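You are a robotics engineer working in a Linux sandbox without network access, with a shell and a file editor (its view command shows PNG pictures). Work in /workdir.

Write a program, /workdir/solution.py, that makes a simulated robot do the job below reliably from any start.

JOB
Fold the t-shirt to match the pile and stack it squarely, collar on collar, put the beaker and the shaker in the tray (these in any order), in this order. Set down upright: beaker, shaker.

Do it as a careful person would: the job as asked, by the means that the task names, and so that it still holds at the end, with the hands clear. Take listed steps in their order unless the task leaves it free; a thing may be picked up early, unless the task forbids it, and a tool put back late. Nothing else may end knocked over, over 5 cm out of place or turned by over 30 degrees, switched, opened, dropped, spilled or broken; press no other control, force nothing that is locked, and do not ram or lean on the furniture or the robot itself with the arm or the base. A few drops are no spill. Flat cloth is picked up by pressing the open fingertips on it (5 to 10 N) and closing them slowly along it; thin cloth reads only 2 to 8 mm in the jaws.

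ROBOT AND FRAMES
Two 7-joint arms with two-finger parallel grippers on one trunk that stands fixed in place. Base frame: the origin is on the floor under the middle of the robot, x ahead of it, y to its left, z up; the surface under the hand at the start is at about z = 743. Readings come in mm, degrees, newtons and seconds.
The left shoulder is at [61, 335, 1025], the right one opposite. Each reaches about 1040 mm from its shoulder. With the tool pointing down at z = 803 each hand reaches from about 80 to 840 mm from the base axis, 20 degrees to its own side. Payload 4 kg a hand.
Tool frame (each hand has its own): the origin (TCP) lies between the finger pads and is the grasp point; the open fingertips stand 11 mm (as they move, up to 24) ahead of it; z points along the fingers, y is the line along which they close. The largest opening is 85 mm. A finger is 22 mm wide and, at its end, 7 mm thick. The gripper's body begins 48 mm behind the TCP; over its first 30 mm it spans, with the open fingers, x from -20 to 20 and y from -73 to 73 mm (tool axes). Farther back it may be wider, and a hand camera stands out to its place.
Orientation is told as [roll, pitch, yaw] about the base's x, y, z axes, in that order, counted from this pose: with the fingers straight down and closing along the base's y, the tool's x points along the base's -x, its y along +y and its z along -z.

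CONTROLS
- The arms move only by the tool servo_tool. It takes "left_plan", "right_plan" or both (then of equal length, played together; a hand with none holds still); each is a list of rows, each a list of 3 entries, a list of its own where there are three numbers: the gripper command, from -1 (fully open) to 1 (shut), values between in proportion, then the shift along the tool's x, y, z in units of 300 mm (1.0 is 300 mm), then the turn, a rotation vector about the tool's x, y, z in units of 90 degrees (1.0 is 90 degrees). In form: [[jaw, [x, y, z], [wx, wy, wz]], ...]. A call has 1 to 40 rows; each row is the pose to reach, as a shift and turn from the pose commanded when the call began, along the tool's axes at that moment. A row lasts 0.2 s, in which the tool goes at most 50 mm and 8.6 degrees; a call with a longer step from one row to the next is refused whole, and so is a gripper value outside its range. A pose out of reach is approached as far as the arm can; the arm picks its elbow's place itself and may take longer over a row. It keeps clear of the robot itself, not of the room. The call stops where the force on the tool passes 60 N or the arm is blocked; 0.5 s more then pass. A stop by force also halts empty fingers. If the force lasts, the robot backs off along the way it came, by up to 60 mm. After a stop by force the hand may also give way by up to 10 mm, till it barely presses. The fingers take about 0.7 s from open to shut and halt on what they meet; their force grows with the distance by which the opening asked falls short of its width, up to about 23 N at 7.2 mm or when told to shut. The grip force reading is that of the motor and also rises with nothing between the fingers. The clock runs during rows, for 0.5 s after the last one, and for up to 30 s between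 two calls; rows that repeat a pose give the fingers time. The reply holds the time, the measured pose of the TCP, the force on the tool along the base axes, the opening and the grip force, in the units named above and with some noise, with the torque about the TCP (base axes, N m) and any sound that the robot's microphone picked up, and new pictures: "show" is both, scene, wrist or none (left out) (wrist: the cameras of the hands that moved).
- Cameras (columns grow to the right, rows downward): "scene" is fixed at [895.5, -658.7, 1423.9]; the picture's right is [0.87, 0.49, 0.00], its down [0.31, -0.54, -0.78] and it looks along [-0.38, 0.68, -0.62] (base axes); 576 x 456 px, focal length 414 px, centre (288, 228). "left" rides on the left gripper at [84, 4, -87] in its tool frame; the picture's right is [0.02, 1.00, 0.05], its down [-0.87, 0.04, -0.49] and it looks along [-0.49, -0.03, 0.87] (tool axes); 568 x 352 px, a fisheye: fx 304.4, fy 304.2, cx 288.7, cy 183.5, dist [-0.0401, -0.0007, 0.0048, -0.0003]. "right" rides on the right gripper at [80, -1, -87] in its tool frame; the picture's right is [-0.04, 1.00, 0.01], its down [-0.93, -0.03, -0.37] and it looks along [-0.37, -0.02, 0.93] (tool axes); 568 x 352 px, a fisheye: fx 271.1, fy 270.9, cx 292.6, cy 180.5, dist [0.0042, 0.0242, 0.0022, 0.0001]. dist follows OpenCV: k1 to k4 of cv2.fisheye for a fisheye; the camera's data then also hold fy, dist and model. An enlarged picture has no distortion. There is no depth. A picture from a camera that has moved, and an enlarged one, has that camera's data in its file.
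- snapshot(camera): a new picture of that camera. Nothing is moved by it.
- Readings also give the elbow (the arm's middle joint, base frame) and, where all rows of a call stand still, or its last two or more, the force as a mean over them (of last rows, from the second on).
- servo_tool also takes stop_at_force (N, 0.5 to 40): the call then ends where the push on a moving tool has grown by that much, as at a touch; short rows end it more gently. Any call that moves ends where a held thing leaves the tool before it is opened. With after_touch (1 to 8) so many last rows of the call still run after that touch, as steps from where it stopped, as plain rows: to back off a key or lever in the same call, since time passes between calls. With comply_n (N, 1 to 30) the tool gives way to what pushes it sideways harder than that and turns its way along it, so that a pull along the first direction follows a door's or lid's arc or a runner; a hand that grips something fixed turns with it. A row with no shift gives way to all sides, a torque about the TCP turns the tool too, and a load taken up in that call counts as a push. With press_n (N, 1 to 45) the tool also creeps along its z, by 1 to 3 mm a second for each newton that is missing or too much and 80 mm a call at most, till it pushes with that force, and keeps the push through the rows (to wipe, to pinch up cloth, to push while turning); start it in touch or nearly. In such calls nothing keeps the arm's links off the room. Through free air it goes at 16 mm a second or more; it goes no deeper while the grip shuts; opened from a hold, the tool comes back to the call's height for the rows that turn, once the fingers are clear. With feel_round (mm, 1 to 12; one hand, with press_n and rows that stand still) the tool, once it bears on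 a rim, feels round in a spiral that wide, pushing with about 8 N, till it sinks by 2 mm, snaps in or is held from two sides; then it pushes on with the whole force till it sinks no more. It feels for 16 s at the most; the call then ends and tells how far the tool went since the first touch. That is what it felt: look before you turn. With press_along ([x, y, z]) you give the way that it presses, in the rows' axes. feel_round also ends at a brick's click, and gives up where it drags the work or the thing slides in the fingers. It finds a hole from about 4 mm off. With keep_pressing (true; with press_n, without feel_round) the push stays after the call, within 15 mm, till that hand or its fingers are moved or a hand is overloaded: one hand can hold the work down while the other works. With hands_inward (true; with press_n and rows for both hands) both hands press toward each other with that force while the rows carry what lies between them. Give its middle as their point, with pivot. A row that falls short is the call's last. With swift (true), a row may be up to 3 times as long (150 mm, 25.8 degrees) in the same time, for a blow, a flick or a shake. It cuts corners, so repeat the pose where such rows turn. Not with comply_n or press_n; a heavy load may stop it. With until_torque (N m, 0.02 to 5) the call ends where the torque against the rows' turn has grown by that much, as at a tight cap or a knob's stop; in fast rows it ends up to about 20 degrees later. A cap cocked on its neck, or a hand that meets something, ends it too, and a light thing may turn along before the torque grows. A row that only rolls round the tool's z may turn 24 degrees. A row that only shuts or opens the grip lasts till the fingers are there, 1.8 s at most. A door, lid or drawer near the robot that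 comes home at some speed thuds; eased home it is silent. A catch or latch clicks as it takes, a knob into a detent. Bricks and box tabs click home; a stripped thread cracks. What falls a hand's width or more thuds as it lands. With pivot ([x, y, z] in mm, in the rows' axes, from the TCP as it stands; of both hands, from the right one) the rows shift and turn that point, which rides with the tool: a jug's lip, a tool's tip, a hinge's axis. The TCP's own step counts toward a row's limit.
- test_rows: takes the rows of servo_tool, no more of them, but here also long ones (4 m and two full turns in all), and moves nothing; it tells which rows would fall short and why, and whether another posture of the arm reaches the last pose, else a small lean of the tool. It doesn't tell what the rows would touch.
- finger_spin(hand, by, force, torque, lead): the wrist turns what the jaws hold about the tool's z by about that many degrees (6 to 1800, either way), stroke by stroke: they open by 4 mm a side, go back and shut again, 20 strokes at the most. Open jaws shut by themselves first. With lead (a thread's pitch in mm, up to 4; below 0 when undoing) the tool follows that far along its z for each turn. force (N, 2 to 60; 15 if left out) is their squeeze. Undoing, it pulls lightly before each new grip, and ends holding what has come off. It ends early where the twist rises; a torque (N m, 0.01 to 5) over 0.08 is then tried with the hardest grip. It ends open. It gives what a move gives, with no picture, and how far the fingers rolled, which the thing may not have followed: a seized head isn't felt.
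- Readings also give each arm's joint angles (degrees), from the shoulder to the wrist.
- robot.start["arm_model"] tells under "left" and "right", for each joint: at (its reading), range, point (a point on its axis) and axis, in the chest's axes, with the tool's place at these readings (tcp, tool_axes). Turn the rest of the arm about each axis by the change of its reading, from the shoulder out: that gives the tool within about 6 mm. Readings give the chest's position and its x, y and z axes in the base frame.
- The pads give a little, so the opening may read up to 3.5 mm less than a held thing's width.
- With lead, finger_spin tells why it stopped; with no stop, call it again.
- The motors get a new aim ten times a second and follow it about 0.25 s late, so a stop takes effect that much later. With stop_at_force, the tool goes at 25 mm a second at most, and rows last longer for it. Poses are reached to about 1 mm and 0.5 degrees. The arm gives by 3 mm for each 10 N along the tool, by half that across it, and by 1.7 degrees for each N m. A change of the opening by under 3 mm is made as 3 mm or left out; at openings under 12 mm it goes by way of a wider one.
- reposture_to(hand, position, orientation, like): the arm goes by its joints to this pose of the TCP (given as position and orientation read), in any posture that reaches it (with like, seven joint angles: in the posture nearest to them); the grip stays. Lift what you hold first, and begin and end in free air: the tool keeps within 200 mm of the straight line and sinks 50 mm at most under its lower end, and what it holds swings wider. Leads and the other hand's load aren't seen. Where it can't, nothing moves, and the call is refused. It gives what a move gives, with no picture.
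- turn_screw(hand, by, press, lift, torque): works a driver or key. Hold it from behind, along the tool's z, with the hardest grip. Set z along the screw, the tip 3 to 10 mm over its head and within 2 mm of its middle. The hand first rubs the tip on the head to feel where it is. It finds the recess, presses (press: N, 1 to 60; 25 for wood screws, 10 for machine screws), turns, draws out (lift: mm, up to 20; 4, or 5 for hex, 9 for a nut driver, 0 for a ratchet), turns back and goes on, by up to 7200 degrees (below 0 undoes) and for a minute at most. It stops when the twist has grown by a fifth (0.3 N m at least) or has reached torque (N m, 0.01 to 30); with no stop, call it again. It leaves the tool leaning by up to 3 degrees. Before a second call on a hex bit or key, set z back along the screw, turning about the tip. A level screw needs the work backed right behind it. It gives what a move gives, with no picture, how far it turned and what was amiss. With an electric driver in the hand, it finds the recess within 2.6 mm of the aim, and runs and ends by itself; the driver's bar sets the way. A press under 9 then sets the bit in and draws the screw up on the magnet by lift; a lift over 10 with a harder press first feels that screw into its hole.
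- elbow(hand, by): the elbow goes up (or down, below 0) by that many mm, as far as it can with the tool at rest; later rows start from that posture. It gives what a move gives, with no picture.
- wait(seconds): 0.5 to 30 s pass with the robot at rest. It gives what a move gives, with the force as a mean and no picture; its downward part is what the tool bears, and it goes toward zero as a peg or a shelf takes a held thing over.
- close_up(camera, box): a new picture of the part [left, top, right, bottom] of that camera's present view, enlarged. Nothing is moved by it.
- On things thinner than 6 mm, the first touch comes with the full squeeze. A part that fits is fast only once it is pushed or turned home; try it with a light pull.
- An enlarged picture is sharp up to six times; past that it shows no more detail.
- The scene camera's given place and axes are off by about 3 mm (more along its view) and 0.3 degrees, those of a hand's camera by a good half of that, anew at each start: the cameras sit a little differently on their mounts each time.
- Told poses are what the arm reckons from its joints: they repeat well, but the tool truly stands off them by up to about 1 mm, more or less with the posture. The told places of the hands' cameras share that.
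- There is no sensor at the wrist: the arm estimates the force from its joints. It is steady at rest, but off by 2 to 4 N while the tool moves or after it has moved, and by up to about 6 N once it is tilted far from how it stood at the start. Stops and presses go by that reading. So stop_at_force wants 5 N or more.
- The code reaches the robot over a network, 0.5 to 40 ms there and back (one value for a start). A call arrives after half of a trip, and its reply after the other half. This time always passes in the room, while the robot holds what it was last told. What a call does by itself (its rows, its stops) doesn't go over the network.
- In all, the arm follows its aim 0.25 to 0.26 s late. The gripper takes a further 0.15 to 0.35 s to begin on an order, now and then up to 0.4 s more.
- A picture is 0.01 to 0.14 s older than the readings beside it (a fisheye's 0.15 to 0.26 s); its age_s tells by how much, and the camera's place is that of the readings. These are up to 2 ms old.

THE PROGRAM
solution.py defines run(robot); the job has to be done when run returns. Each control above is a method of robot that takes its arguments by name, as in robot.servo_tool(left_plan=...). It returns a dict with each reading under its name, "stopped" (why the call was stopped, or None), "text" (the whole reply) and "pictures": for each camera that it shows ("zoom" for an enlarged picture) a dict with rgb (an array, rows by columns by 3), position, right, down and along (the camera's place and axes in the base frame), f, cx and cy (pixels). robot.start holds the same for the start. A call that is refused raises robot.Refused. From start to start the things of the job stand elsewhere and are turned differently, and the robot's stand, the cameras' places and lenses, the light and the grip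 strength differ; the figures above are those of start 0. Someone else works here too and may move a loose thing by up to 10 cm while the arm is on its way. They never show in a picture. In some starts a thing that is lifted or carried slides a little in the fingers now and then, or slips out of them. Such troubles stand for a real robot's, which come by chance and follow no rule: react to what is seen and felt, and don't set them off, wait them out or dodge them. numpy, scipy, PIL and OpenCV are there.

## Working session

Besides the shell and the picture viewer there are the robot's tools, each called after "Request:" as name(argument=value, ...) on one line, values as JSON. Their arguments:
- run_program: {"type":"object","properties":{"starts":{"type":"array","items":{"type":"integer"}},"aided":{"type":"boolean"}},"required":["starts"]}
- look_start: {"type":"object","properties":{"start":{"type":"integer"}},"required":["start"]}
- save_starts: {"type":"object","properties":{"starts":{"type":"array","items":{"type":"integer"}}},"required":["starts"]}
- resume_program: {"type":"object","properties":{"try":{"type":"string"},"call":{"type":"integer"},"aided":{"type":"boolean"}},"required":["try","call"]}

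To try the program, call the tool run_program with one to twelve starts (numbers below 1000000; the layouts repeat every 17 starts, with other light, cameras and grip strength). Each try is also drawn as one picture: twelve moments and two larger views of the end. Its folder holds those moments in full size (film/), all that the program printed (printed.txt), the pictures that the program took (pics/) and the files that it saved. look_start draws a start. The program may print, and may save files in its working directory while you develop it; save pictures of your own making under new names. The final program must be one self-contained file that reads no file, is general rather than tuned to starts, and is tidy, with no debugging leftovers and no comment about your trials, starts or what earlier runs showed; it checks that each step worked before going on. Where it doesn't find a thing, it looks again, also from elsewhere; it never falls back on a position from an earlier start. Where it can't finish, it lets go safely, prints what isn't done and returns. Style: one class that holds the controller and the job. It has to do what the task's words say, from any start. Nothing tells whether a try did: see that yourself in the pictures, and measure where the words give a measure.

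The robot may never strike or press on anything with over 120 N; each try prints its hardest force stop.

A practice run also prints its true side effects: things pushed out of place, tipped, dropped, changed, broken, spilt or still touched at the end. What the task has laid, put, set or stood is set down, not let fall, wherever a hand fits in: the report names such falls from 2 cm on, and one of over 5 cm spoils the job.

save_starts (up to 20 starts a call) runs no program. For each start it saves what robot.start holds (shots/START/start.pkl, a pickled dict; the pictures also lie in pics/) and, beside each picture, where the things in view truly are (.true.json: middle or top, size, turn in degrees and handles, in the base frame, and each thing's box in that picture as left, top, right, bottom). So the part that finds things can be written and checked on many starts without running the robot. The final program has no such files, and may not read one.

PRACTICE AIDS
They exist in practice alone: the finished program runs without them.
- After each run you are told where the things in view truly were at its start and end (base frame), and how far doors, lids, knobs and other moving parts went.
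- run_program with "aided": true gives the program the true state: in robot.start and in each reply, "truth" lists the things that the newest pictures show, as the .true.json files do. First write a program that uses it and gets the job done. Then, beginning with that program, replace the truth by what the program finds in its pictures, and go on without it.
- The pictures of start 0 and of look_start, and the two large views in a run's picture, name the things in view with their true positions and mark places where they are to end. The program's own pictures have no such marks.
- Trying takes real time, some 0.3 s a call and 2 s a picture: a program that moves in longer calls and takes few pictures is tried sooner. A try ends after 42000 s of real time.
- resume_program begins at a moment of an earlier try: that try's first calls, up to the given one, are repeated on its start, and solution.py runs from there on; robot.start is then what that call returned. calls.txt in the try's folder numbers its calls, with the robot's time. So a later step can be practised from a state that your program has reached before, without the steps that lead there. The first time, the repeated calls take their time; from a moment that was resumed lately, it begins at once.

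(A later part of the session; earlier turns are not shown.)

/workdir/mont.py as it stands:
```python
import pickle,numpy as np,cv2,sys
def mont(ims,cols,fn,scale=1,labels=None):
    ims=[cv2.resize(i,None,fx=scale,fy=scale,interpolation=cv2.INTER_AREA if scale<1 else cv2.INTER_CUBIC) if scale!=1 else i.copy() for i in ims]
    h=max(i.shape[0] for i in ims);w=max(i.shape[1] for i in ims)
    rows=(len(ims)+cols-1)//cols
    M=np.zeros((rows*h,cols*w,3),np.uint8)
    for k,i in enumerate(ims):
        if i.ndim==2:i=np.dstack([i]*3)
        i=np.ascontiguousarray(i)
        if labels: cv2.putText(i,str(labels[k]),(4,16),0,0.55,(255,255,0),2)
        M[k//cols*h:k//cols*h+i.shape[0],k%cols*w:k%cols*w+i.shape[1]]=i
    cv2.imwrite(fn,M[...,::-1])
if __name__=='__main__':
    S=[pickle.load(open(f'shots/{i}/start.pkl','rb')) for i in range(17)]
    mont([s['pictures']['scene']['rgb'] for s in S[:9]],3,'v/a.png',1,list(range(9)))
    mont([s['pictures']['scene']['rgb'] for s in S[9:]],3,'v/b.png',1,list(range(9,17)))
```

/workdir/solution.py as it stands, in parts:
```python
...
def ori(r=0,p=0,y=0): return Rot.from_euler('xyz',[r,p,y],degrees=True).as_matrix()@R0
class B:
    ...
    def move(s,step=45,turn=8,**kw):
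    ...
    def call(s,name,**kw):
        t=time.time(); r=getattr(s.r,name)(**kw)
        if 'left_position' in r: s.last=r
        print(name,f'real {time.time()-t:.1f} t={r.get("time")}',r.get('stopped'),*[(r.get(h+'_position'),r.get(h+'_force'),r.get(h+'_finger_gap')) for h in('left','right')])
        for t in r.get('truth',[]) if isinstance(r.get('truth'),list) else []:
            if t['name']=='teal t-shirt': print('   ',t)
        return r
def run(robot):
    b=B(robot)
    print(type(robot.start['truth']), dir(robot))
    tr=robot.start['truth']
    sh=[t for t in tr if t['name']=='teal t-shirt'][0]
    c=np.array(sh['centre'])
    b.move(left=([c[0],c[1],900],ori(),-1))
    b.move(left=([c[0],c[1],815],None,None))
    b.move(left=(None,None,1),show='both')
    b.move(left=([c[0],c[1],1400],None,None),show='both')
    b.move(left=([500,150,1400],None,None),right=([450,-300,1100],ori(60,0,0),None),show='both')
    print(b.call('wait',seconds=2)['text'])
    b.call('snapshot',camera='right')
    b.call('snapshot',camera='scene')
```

Request:
run_program(starts=[0], aided=true)

```text
start 0: the program ran to its end; ended at 13 s after 8 calls; force stops 0; side effects: shop tee is still touched; picture: runs/002_start0/film.png
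truly, at the start (base frame, mm): teal t-shirt middle [475.0, 452.0, 776.0], its own corners (two of the hem, then the upper outer ends) [[474.0, 404.0, 744.0], [449.0, 466.0, 744.0], [413.0, 526.0, 744.0], [535.0, 402.0, 744.0]], the middle of its top edge [453.0, 483.0, 795.0], 18% lying open; beaker middle [627.0, 324.0, 773.0], turned -146.0 degrees; tray top [701.0, -247.0, 748.0], turned -99.0 degrees; shaker middle [686.0, 497.0, 779.0], turned -111.0 degrees; folded teal t-shirt middle [482.0, -285.0, 774.0], turned -84.0 degrees; folded teal t-shirt middle [494.0, -278.0, 753.0], turned -87.0 degrees
truly, at the end (base frame, mm): teal t-shirt middle [478.0, 438.0, 1170.0], its own corners (two of the hem, then the upper outer ends) [[457.0, 435.0, 1012.0], [438.0, 461.0, 1048.0], [426.0, 469.0, 1120.0], [561.0, 486.0, 1083.0]], the middle of its top edge [451.0, 448.0, 1228.0], 14% lying open; beaker middle [627.0, 324.0, 773.0], turned -146.0 degrees; tray top [701.0, -247.0, 748.0], turned -99.0 degrees; shaker middle [686.0, 497.0, 779.0], turned -111.0 degrees; folded teal t-shirt middle [482.0, -285.0, 774.0], turned -84.0 degrees; folded teal t-shirt middle [494.0, -278.0, 753.0], turned -87.0 degrees
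 [0.0, -1.2, -1.7], 7.9) ([455.0, -90.7, 1109.7], [0.8, 0.2, 0.6], 85.1)
    {'name': 'teal t-shirt', 'centre': [478.0, 438.0, 1170.0], 'corners': [[363.0, 415.0, 1102.0], [403.0, 385.0, 1092.0], [579.0, 442.0, 1093.0], [532.0, 510.0, 1141.0]], 'top_z': 1294.0, 'own_corners': [[457.0, 434.0, 1012.0], [438.0, 461.0, 1048.0], [426.0, 469.0, 1120.0], [561.0, 485.0, 1083.0]], 'lies_open': 0.14, 'neck': [451.0, 448.0, 1228.0]}
wait real 28.0 t=12.7 None ([474.3, 437.1, 1257.2], [0.2, -1.2, -1.8], 7.9) ([455.4, -90.3, 1109.2], [0.6, 0.2, 0.5], 85.1)
    {'name': 'teal t-shirt', 'centre': [478.0, 438.0, 1170.0], 'corners': [[363.0, 414.0, 1102.0], [404.0, 385.0, 1092.0], [579.0, 443.0, 1094.0], [532.0, 510.0, 1141.0]], 'top_z': 1294.0, 'own_corners': [[457.0, 435.0, 1012.0], [438.0, 461.0, 1048.0], [426.0, 469.0, 1120.0], [561.0, 486.0, 1083.0]], 'lies_open': 0.14, 'neck': [451.0, 448.0, 1228.0]}
time: 12.7
left_position: [474.3, 437.1, 1257.2]
left_orientation: [-0.2, -0.6, 0.0]
left_force: [0.2, -1.2, -1.8]
left_mean force: [0.21, -1.18, -1.79]
left_torque: [-0.05, -0.02, 0.07]
left_finger_gap: 7.9
left_grasp_force: 14.1
left_joint angles: [-13.4, 20.5, 3.0, 41.4, -1.5, 117.6, -164.5]
left_elbow: [201.9, 369.1, 1418.9]
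right_position: [455.4, -90.3, 1109.2]
right_orientation: [7.6, -0.3, 0.1]
right_force: [0.6, 0.2, 0.5]
right_mean force: [0.64, 0.21, 0.57]
right_torque: [-0.06, 0.13, -0.23]
right_finger_gap: 85.1
right_grasp_force: 0.1
right_joint angles: [10.2, 19.4, -24.7, 73.6, 1.8, 84.2, 146.7]
right_elbow: [196.0, -312.0, 1423.0]
chest position: [-0.0, -0.1, 1024.7]
chest axes: [[1.0, 0.0, 0.0], [0.0, 1.0, 0.0], [0.0, 0.0, 1.0]]
snapshot real 1.0 t=None None (None, None, None) (None, None, None)
    {'name': 'teal t-shirt', 'centre': [478.0, 438.0, 1170.0], 'corners': [[363.0, 414.0, 1102.0], [404.0, 385.0, 1092.0], [579.0, 443.0, 1094.0], [532.0, 510.0, 1141.0]], 'top_z': 1294.0, 'own_corners': [[457.0, 435.0, 1012.0], [438.0, 461.0, 1048.0], [426.0, 469.0, 1120.0], [561.0, 486.0, 1083.0]], 'lies_open': 0.14, 'neck': [451.0, 448.0, 1228.0]}
snapshot real 1.0 t=None None (None, None, None) (None, None, None)
    {'name': 'teal t-shirt', 'centre': [478.0, 438.0, 1170.0], 'corners': [[363.0, 414.0, 1102.0], [404.0, 385.0, 1092.0], [579.0, 443.0, 1094.0], [532.0, 510.0, 1141.0]], 'top_z': 1294.0, 'own_corners': [[457.0, 435.0, 1012.0], [438.0, 461.0, 1048.0], [426.0, 469.0, 1120.0], [561.0, 486.0, 1083.0]], 'lies_open': 0.14, 'neck': [451.0, 448.0, 1228.0]}
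```

```bash
cd /workdir; ls -R runs/002_start0 | head -60; grep -v "'name'" runs/002_start0/printed.txt | head -12; cat runs/002_start0/calls.txt | cut -c1-200
```

```text
runs/002_start0:
calls.txt
film
film.png
pics
printed.txt
solution.py

runs/002_start0/film:
00_0s.png
01_0s.png
02_5s.png
03_5s.png
04_8s.png
05_8s.png
06_10s.png
07_10s.png
08_13s.png
09_13s.png
10_13s.png
11_13s.png

runs/002_start0/pics:
000_left.json
000_left.png
000_right.json
000_right.png
000_scene.json
000_scene.png
003_left.json
003_left.png
003_scene.json
003_scene.png
004_left.json
004_left.png
004_scene.json
004_scene.png
005_left.json
005_left.png
005_right.json
005_right.png
005_scene.json
005_scene.png
007_right.json
007_right.png
008_scene.json
008_scene.png
<class 'list'> ['Refused', '__class__', '__copy__', '__deepcopy__', '__delattr__', '__dict__', '__dir__', '__doc__', '__eq__', '__firstlineno__', '__format__', '__ge__', '__getattr__', '__getattribute__', '__getstate__', '__gt__', '__hash__', '__init__', '__init_subclass__', '__le__', '__lt__', '__module__', '__ne__', '__new__', '__reduce__', '__reduce_ex__', '__repr__', '__setattr__', '__sizeof__', '__static_attributes__', '__str__', '__subclasshook__', '__weakref__', '_answer', '_n', 'start']
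servo_tool real 1.0 t=1.5 None ([475.1, 452.3, 899.4], [0.2, -1.3, -2.5], 85.1) ([455.8, -61.3, 1110.7], [-0.1, 0.9, 0.2], 85.1)
servo_tool real 2.8 t=2.5 None ([474.5, 451.1, 815.8], [1.3, 0.0, -0.8], 85.1) ([455.8, -61.3, 1110.5], [0.3, 0.9, 1.3], 85.1)
servo_tool real 23.0 t=4.8 None ([475.3, 452.0, 815.7], [0.3, -0.8, -1.3], 7.9) ([456.0, -61.2, 1110.5], [0.2, 1.0, 1.2], 85.1)
servo_tool real 41.6 t=8.1 None ([473.7, 450.9, 1250.8], [0.1, -1.1, -3.1], 7.9) ([455.9, -61.2, 1110.6], [0.0, 1.3, 1.8], 85.1)
servo_tool real 25.4 t=10.1 None ([474.3, 437.2, 1257.2], [0.0, -1.2, -1.7], 7.9) ([455.0, -90.7, 1109.7], [0.8, 0.2, 0.6], 85.1)
wait real 28.0 t=12.7 None ([474.3, 437.1, 1257.2], [0.2, -1.2, -1.8], 7.9) ([455.4, -90.3, 1109.2], [0.6, 0.2, 0.5], 85.1)
time: 12.7
left_position: [474.3, 437.1, 1257.2]
left_orientation: [-0.2, -0.6, 0.0]
left_force: [0.2, -1.2, -1.8]
left_mean force: [0.21, -1.18, -1.79]
1 1.5 s servo_tool
2 2.5 s servo_tool
3 4.8 s servo_tool
4 8.1 s servo_tool
5 10.1 s servo_tool
6 12.7 s wait
7 12.7 s snapshot
8 12.7 s snapshot
```

View /workdir/runs/002_start0/film.png

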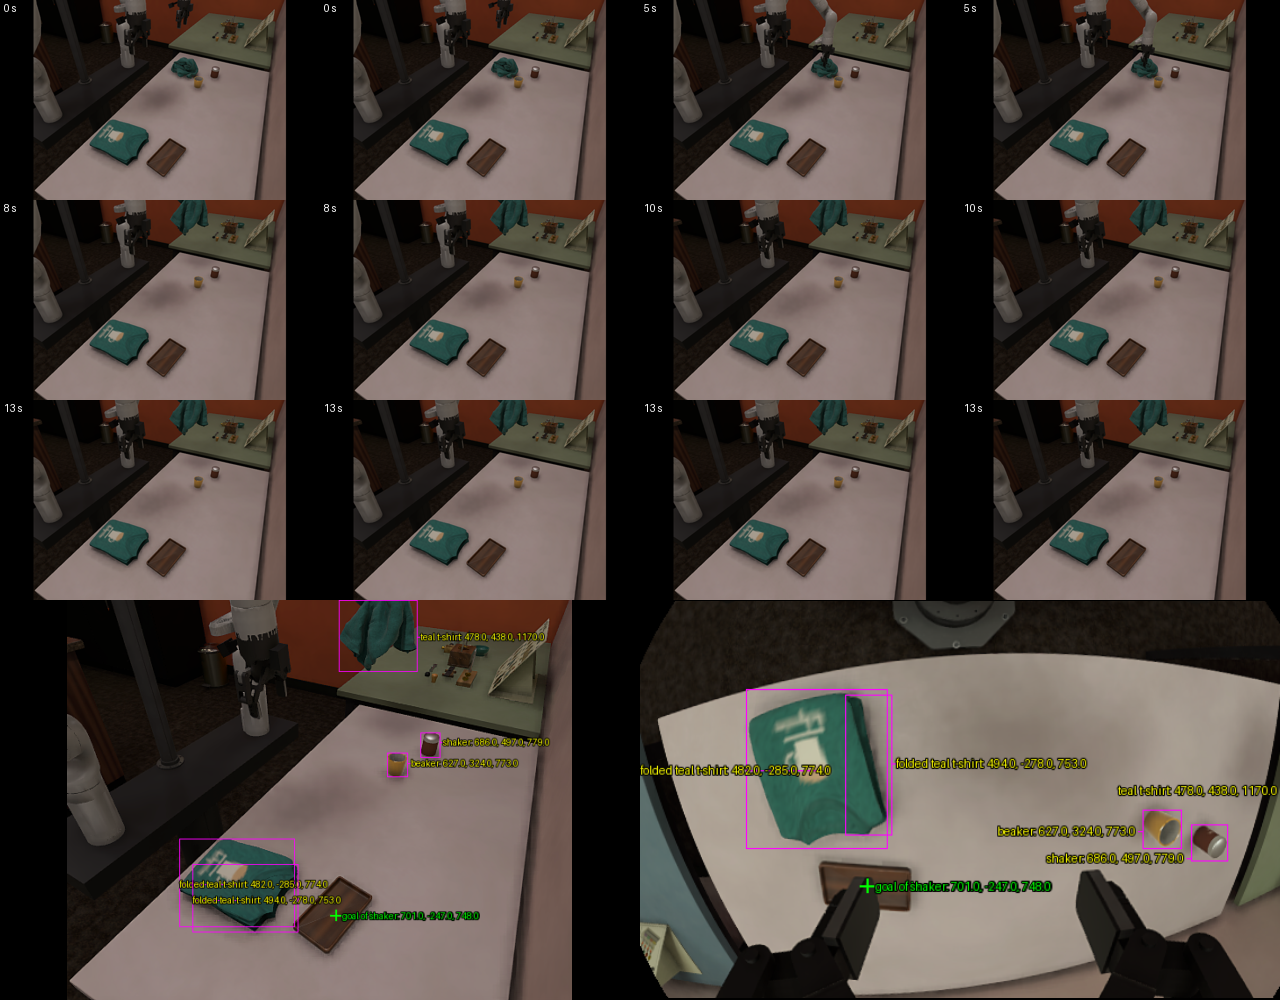

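```bash
cd /workdir; python3 - <<'E'
s=open('solution.py').read()
s=s[:s.index('def run')]
s=s.replace("if t['name']=='teal t-shirt': print('   ',t)","pass")
s=s.replace(",*[(r.get(h+'_position'),r.get(h+'_force'),r.get(h+'_finger_gap')) for h in('left','right')]","")
s+='''
def run(robot):
    b=B(robot)
    import os
    t0=time.time()
    tr=robot.start['truth']
    sh=[t for t in tr if t['name']=='teal t-shirt'][0]
    c=np.array(sh['centre'])
    b.move(left=([c[0]-100,c[1]+30,1050],ori(0,0,-40),-1))
    r=b.call('close_up',camera='left',box=[170,70,400,300])
    z={k:(v if k!='rgb' else v.shape) for k,v in r['pictures']['zoom'].items()}
    r=b.call('close_up',camera='left',box=[0,0,568,352])
    z2={k:(v if k!='rgb' else v.shape) for k,v in r['pictures']['zoom'].items() if k in('f','rgb')}
    b.move(left=([c[0],c[1],900],None,-1))
    b.move(left=([c[0],c[1],815],None,None))
    b.move(left=([c[0],c[1],900],None,None))
    for i in range(4): b.call('wait',seconds=.5)
    print(z['f'],z['rgb'],z2)
    print('wall',t0%10000,time.time()%10000,os.cpu_count())
'''
open('solution.py','w').write(s)
E
```

```text
(no output)
```

Request:
run_program(starts=[0,1,2,3,4,5], aided=true)

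```text
start 0: the program ran to its end; ended at 9 s after 10 calls; force stops 0; side effects: none; picture: runs/003_start0/film.png
truly, at the start (base frame, mm): teal t-shirt middle [475.0, 452.0, 776.0], its own corners (two of the hem, then the upper outer ends) [[474.0, 404.0, 744.0], [449.0, 466.0, 744.0], [413.0, 526.0, 744.0], [535.0, 402.0, 744.0]], the middle of its top edge [453.0, 483.0, 795.0], 18% lying open; beaker middle [627.0, 324.0, 773.0], turned -146.0 degrees; tray top [701.0, -247.0, 748.0], turned -99.0 degrees; shaker middle [686.0, 497.0, 779.0], turned -111.0 degrees; folded teal t-shirt middle [482.0, -285.0, 774.0], turned -84.0 degrees; folded teal t-shirt middle [494.0, -278.0, 753.0], turned -87.0 degrees
truly, at the end (base frame, mm): teal t-shirt middle [476.0, 453.0, 775.0], its own corners (two of the hem, then the upper outer ends) [[474.0, 404.0, 744.0], [449.0, 466.0, 744.0], [413.0, 526.0, 744.0], [535.0, 402.0, 744.0]], the middle of its top edge [454.0, 485.0, 793.0], 18% lying open; beaker middle [627.0, 324.0, 773.0], turned -146.0 degrees; tray top [701.0, -247.0, 748.0], turned -99.0 degrees; shaker middle [686.0, 497.0, 779.0], turned -111.0 degrees; folded teal t-shirt middle [482.0, -285.0, 774.0], turned -84.0 degrees; folded teal t-shirt middle [494.0, -278.0, 753.0], turned -87.0 degrees
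servo_tool real 1.1 t=1.5 None
close_up real 0.8 t=None None
close_up real 0.6 t=None None
servo_tool real 1.0 t=3.1 None
servo_tool real 6.6 t=4.2 None
servo_tool real 9.8 t=5.1 None
wait real 2.0 t=6.1 None
wait real 0.7 t=7.1 None
wait real 0.7 t=8.1 None
wait real 0.6 t=9.1 None
666.1 (568, 568, 3) {'f': 132.4, 'rgb': (568, 568, 3)}
wall 5840.753459453583 5864.547814369202 2

start 1: the program ran to its end; ended at 10 s after 10 calls; force stops 0; side effects: none; picture: runs/003_start1/film.png
truly, at the start (base frame, mm): teal t-shirt middle [473.0, 432.0, 777.0], its own corners (two of the hem, then the upper outer ends) [[442.0, 395.0, 745.0], [461.0, 459.0, 745.0], [468.0, 529.0, 745.0], [489.0, 356.0, 744.0]], the middle of its top edge [474.0, 470.0, 795.0], 18% lying open; beaker middle [609.0, 349.0, 771.0], turned 33.0 degrees; tray top [759.0, -273.0, 748.0], turned -65.0 degrees; shaker middle [740.0, 248.0, 782.0], turned 101.0 degrees; folded teal t-shirt middle [545.0, -305.0, 774.0], turned -81.0 degrees; folded teal t-shirt middle [554.0, -299.0, 753.0], turned -84.0 degrees
truly, at the end (base frame, mm): teal t-shirt middle [473.0, 433.0, 776.0], its own corners (two of the hem, then the upper outer ends) [[442.0, 395.0, 745.0], [461.0, 459.0, 745.0], [468.0, 529.0, 745.0], [489.0, 356.0, 744.0]], the middle of its top edge [475.0, 472.0, 794.0], 18% lying open; beaker middle [609.0, 349.0, 771.0], turned 33.0 degrees; tray top [759.0, -273.0, 748.0], turned -65.0 degrees; shaker middle [740.0, 248.0, 782.0], turned 101.0 degrees; folded teal t-shirt middle [545.0, -305.0, 774.0], turned -81.0 degrees; folded teal t-shirt middle [554.0, -299.0, 753.0], turned -84.0 degrees
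servo_tool real 1.2 t=1.9 None
close_up real 0.9 t=None None
close_up real 0.7 t=None None
servo_tool real 1.2 t=3.7 None
servo_tool real 5.8 t=4.8 None
servo_tool real 10.5 t=5.8 None
wait real 3.4 t=6.9 None
wait real 0.6 t=7.9 None
wait real 0.6 t=8.9 None
wait real 0.6 t=10.0 None
579.5 (568, 568, 3) {'f': 132.4, 'rgb': (568, 568, 3)}
wall 5841.748354911804 5867.318257808685 2

start 2: the program ran to its end; ended at 11 s after 10 calls; force stops 0; side effects: none; picture: runs/003_start2/film.png
truly, at the start (base frame, mm): teal t-shirt middle [582.0, 338.0, 764.0], its own corners (two of the hem, then the upper outer ends) [[553.0, 299.0, 732.0], [569.0, 363.0, 732.0], [574.0, 433.0, 732.0], [602.0, 262.0, 732.0]], the middle of its top edge [582.0, 376.0, 783.0], 19% lying open; beaker middle [707.0, 174.0, 760.0], turned 42.0 degrees; tray top [606.0, -423.0, 736.0], turned -102.0 degrees; shaker middle [795.0, 263.0, 771.0], turned 44.0 degrees; folded teal t-shirt middle [424.0, -380.0, 762.0], turned -99.0 degrees; folded teal t-shirt middle [437.0, -377.0, 741.0], turned -102.0 degrees
truly, at the end (base frame, mm): teal t-shirt middle [582.0, 338.0, 764.0], its own corners (two of the hem, then the upper outer ends) [[553.0, 299.0, 732.0], [569.0, 363.0, 732.0], [573.0, 433.0, 732.0], [602.0, 262.0, 732.0]], the middle of its top edge [582.0, 376.0, 784.0], 19% lying open; beaker middle [707.0, 174.0, 760.0], turned 42.0 degrees; tray top [606.0, -423.0, 736.0], turned -102.0 degrees; shaker middle [795.0, 263.0, 771.0], turned 44.0 degrees; folded teal t-shirt middle [424.0, -380.0, 762.0], turned -99.0 degrees; folded teal t-shirt middle [437.0, -377.0, 741.0], turned -102.0 degrees
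servo_tool real 1.9 t=2.8 None
close_up real 0.8 t=None None
close_up real 0.7 t=None None
servo_tool real 1.5 t=5.2 None
servo_tool real 5.5 t=6.2 None
servo_tool real 8.0 t=7.2 None
wait real 1.7 t=8.2 None
wait real 0.7 t=9.2 None
wait real 0.7 t=10.2 None
wait real 0.9 t=11.2 None
632.4 (568, 568, 3) {'f': 132.4, 'rgb': (568, 568, 3)}
wall 5843.751319646835 5866.115944385529 2

start 3: the program ran to its end; ended at 10 s after 10 calls; force stops 0; side effects: none; picture: runs/003_start3/film.png
truly, at the start (base frame, mm): teal t-shirt middle [455.0, 174.0, 777.0], its own corners (two of the hem, then the upper outer ends) [[425.0, 136.0, 745.0], [442.0, 200.0, 745.0], [449.0, 270.0, 745.0], [473.0, 98.0, 744.0]], the middle of its top edge [456.0, 212.0, 795.0], 18% lying open; beaker middle [641.0, 331.0, 772.0], turned 57.0 degrees; tray top [661.0, -432.0, 748.0], turned -72.0 degrees; shaker middle [621.0, 55.0, 780.0], turned -51.0 degrees; folded teal t-shirt middle [438.0, -470.0, 774.0], turned -89.0 degrees; folded teal t-shirt middle [448.0, -465.0, 753.0], turned -92.0 degrees
truly, at the end (base frame, mm): teal t-shirt middle [455.0, 174.0, 776.0], its own corners (two of the hem, then the upper outer ends) [[425.0, 136.0, 745.0], [442.0, 200.0, 745.0], [449.0, 270.0, 745.0], [473.0, 98.0, 744.0]], the middle of its top edge [457.0, 214.0, 793.0], 19% lying open; beaker middle [641.0, 331.0, 772.0], turned 57.0 degrees; tray top [661.0, -432.0, 748.0], turned -72.0 degrees; shaker middle [621.0, 55.0, 780.0], turned -51.0 degrees; folded teal t-shirt middle [438.0, -470.0, 774.0], turned -89.0 degrees; folded teal t-shirt middle [448.0, -465.0, 753.0], turned -92.0 degrees
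servo_tool real 1.3 t=1.8 None
close_up real 0.9 t=None None
close_up real 0.9 t=None None
servo_tool real 1.2 t=3.6 None
servo_tool real 6.0 t=4.7 None
servo_tool real 9.1 t=5.6 None
wait real 3.9 t=6.6 None
wait real 0.6 t=7.7 None
wait real 0.6 t=8.7 None
wait real 0.7 t=9.7 None
637.6 (568, 568, 3) {'f': 132.4, 'rgb': (568, 568, 3)}
wall 5842.859956741333 5867.983132600784 2

start 4: the program ran to its end; ended at 10 s after 10 calls; force stops 0; side effects: none; picture: runs/003_start4/film.png
truly, at the start (base frame, mm): teal t-shirt middle [533.0, 222.0, 774.0], its own corners (two of the hem, then the upper outer ends) [[512.0, 178.0, 742.0], [514.0, 245.0, 742.0], [505.0, 314.0, 742.0], [567.0, 152.0, 742.0]], the middle of its top edge [525.0, 259.0, 793.0], 18% lying open; beaker middle [756.0, 92.0, 769.0], turned 60.0 degrees; tray top [545.0, -509.0, 745.0], turned -112.0 degrees; shaker middle [669.0, -2.0, 778.0], turned -35.0 degrees; folded teal t-shirt middle [348.0, -492.0, 772.0], turned -103.0 degrees; folded teal t-shirt middle [358.0, -492.0, 751.0], turned -105.0 degrees; tray middle [545.0, -509.0, 748.0], turned -112.0 degrees
truly, at the end (base frame, mm): teal t-shirt middle [534.0, 222.0, 771.0], its own corners (two of the hem, then the upper outer ends) [[512.0, 178.0, 742.0], [514.0, 245.0, 742.0], [505.0, 314.0, 742.0], [567.0, 152.0, 742.0]], the middle of its top edge [527.0, 261.0, 788.0], 19% lying open; beaker middle [756.0, 92.0, 769.0], turned 60.0 degrees; tray top [545.0, -509.0, 745.0], turned -112.0 degrees; shaker middle [669.0, -2.0, 778.0], turned -35.0 degrees; folded teal t-shirt middle [348.0, -492.0, 772.0], turned -103.0 degrees; folded teal t-shirt middle [358.0, -492.0, 751.0], turned -105.0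 degrees; tray middle [545.0, -509.0, 748.0], turned -112.0 degrees
servo_tool real 1.2 t=1.8 None
close_up real 0.9 t=None None
close_up real 0.8 t=None None
servo_tool real 1.1 t=3.5 None
servo_tool real 4.4 t=4.4 None
servo_tool real 9.0 t=5.5 None
wait real 0.9 t=6.5 None
wait real 0.6 t=7.5 None
wait real 0.6 t=8.5 None
wait real 0.7 t=9.5 None
569.6 (568, 568, 3) {'f': 132.4, 'rgb': (568, 568, 3)}
wall 5842.931136846542 5863.17017865181 2

start 5: the program ran to its end; ended at 12 s after 10 calls; force stops 0; side effects: none; picture: runs/003_start5/film.png
truly, at the start (base frame, mm): teal t-shirt middle [579.0, 180.0, 778.0], its own corners (two of the hem, then the upper outer ends) [[563.0, 134.0, 746.0], [558.0, 201.0, 746.0], [541.0, 269.0, 746.0], [621.0, 114.0, 745.0]], the middle of its top edge [567.0, 216.0, 796.0], 18% lying open; beaker middle [752.0, 394.0, 770.0], turned 89.0 degrees; tray top [766.0, -434.0, 749.0], turned -96.0 degrees; shaker middle [701.0, 236.0, 780.0], turned 171.0 degrees; folded teal t-shirt middle [569.0, -484.0, 775.0], turned -90.0 degrees; folded teal t-shirt middle [579.0, -481.0, 754.0], turned -93.0 degrees; tray middle [766.0, -434.0, 752.0], turned -96.0 degrees
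truly, at the end (base frame, mm): teal t-shirt middle [580.0, 181.0, 776.0], its own corners (two of the hem, then the upper outer ends) [[563.0, 134.0, 746.0], [558.0, 201.0, 746.0], [541.0, 269.0, 746.0], [621.0, 114.0, 745.0]], the middle of its top edge [568.0, 217.0, 794.0], 19% lying open; beaker middle [752.0, 394.0, 770.0], turned 89.0 degrees; tray top [766.0, -434.0, 749.0], turned -96.0 degrees; shaker middle [701.0, 236.0, 780.0], turned 171.0 degrees; folded teal t-shirt middle [569.0, -484.0, 775.0], turned -90.0 degrees; folded teal t-shirt middle [579.0, -481.0, 754.0], turned -93.0 degrees; tray middle [766.0, -434.0, 752.0], turned -96.0 degrees
servo_tool real 2.2 t=3.5 None
close_up real 0.8 t=None None
close_up real 0.9 t=None None
servo_tool real 1.2 t=5.2 None
servo_tool real 12.7 t=6.8 None
servo_tool real 5.2 t=8.4 None
wait real 0.6 t=9.4 None
wait real 0.6 t=10.4 None
wait real 0.8 t=11.4 None
wait real 0.6 t=12.5 None
585.8 (568, 568, 3) {'f': 132.4, 'rgb': (568, 568, 3)}
wall 5844.035234451294 5869.717282295227 2
```

```bash
cd /workdir; ls runs/003_start0/pics; cat runs/003_start0/pics/002*.json; python3 -c "
import cv2,glob
from mont import mont
ims=[cv2.imread(glob.glob(f'runs/003_start{i}/pics/002*.png')[0])[...,::-1] for i in range(5)]+[cv2.imread(glob.glob(f'runs/003_start5/pics/003*.png')[0])[...,::-1]]
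mont(ims,3,'v/a.png')
import pickle,numpy as np
np.set_printoptions(precision=2,suppress=True)
from scipy.spatial.transform import Rotation as Rot
for i in range(17):
    s=pickle.load(open(f'shots/{i}/start.pkl','rb'))
    o=str(i)
    for h in('left','right'):
        R=Rot.from_euler('xyz',s[h+'_orientation'],degrees=True).as_matrix()@np.diag([-1,1,-1]);p=s['pictures'][h]
        o+=f' | {np.array(s[h+\"_position\"]).astype(int)} {s[h+\"_orientation\"][2]:.0f} j{np.array(s[h+\"_joint angles\"]).astype(int)[[0,2,6]]} cam{(R.T@(p[\"position\"]-s[h+\"_position\"])).astype(int)} {(R.T@p[\"along\"])[0]:.2f} f{p[\"f\"]:.0f}'
    print(' '.join(o.split()))
"
```

```text
000_left.json
000_left.png
000_right.json
000_right.png
000_scene.json
000_scene.png
002_zoom.json
002_zoom.png
003_zoom.json
003_zoom.png
{"position": [313.9, 539.6, 1135.9], "right": [0.6265, 0.7779, -0.0482], "down": [0.6923, -0.527, 0.493], "along": [0.3581, -0.3422, -0.8686], "f": 666.1, "cx": 294.2, "cy": 279.7, "age_s": 0.254}0 | [ 437 432 1078] 0 j[ 14 37 -156] cam[ 82 4 -86] -0.49 f304 | [ 455 -61 1110] 0 j[ 20 -23 138] cam[ 80 0 -86] -0.37 f271
1 | [ 432 330 1056] 0 j[122 76 133] cam[ 77 6 -86] -0.42 f274 | [ 444 -120 1115] -0 j[ 13 -21 145] cam[ 75 -1 -82] -0.45 f286
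2 | [ 390 669 1041] 0 j[ -32 21 -126] cam[ 76 -2 -81] -0.44 f295 | [ 435 -147 1053] 0 j[ -1 -38 142] cam[ 73 7 -80] -0.50 f286
3 | [ 501 209 1017] 0 j[-13 -46 146] cam[ 77 2 -81] -0.36 f295 | [ 425 -174 1074] 0 j[-15 -52 141] cam[ 78 6 -83] -0.38 f255
4 | [ 434 149 1065] 0 j[ -2 -38 143] cam[ 78 4 -85] -0.49 f266 | [ 470 -332 1025] -0 j[-46 -76 147] cam[ 78 -1 -84] -0.46 f283
5 | [ 384 673 1026] 0 j[ -48 -2 -134] cam[ 83 -5 -85] -0.51 f275 | [ 507 -196 1016] 0 j[-13 -50 142] cam[ 73 -3 -81] -0.43 f294
6 | [ 459 290 1022] 0 j[-16 -29 165] cam[ 74 3 -81] -0.50 f281 | [ 429 -164 1104] -0 j[ -5 -40 145] cam[ 77 2 -81] -0.39 f290
7 | [ 390 243 1112] 0 j[-47 -93 134] cam[ 82 0 -85] -0.40 f282 | [ 450 -92 1101] 0 j[ 16 -22 142] cam[ 76 -4 -84] -0.37 f269
8 | [ 533 329 1003] -0 j[ 23 37 -165] cam[ 80 0 -85] -0.46 f278 | [ 523 -143 1031] 0 j[ 0 -37 143] cam[ 82 6 -81] -0.42 f290
9 | [ 510 185 1025] 0 j[ -7 -40 146] cam[ 75 -1 -83] -0.48 f287 | [ 485 -243 1064] 0 j[-28 -65 143] cam[ 80 1 -85] -0.37 f281
10 | [ 486 242 1000] 0 j[-31 -76 131] cam[ 78 -2 -82] -0.41 f289 | [ 523 -144 1014] 0 j[ 0 -38 142] cam[ 76 4 -81] -0.41 f304
11 | [ 481 401 1034] 0 j[ 12 31 -160] cam[ 76 5 -82] -0.41 f287 | [ 374 -34 1022] 0 j[ 38 -5 135] cam[ 73 -2 -81] -0.51 f291
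12 | [ 481 326 1063] 0 j[131 78 133] cam[ 79 -1 -81] -0.41 f295 | [ 529 -126 1010] -0 j[ 3 -36 141] cam[ 74 1 -80] -0.47 f302
13 | [ 480 253 1056] 0 j[-28 -62 146] cam[ 72 4 -81] -0.40 f260 | [ 446 -109 1058] 0 j[ 6 -34 138] cam[ 77 -1 -82] -0.36 f269
14 | [ 459 290 1088] 0 j[133 79 131] cam[ 76 -2 -85] -0.36 f274 | [ 510 -186 1029] -0 j[ -8 -42 146] cam[ 78 0 -84] -0.43 f269
15 | [ 456 429 1092] 0 j[ 21 48 -153] cam[ 75 5 -84] -0.41 f286 | [ 375 -5 1112] 0 j[ 45 0 134] cam[ 76 5 -87] -0.39 f287
16 | [ 460 288 1041] 0 j[133 79 126] cam[ 81 5 -82] -0.40 f280 | [ 447 -108 1066] -0 j[ 9 -30 140] cam[ 79 4 -84] -0.48 f264
```

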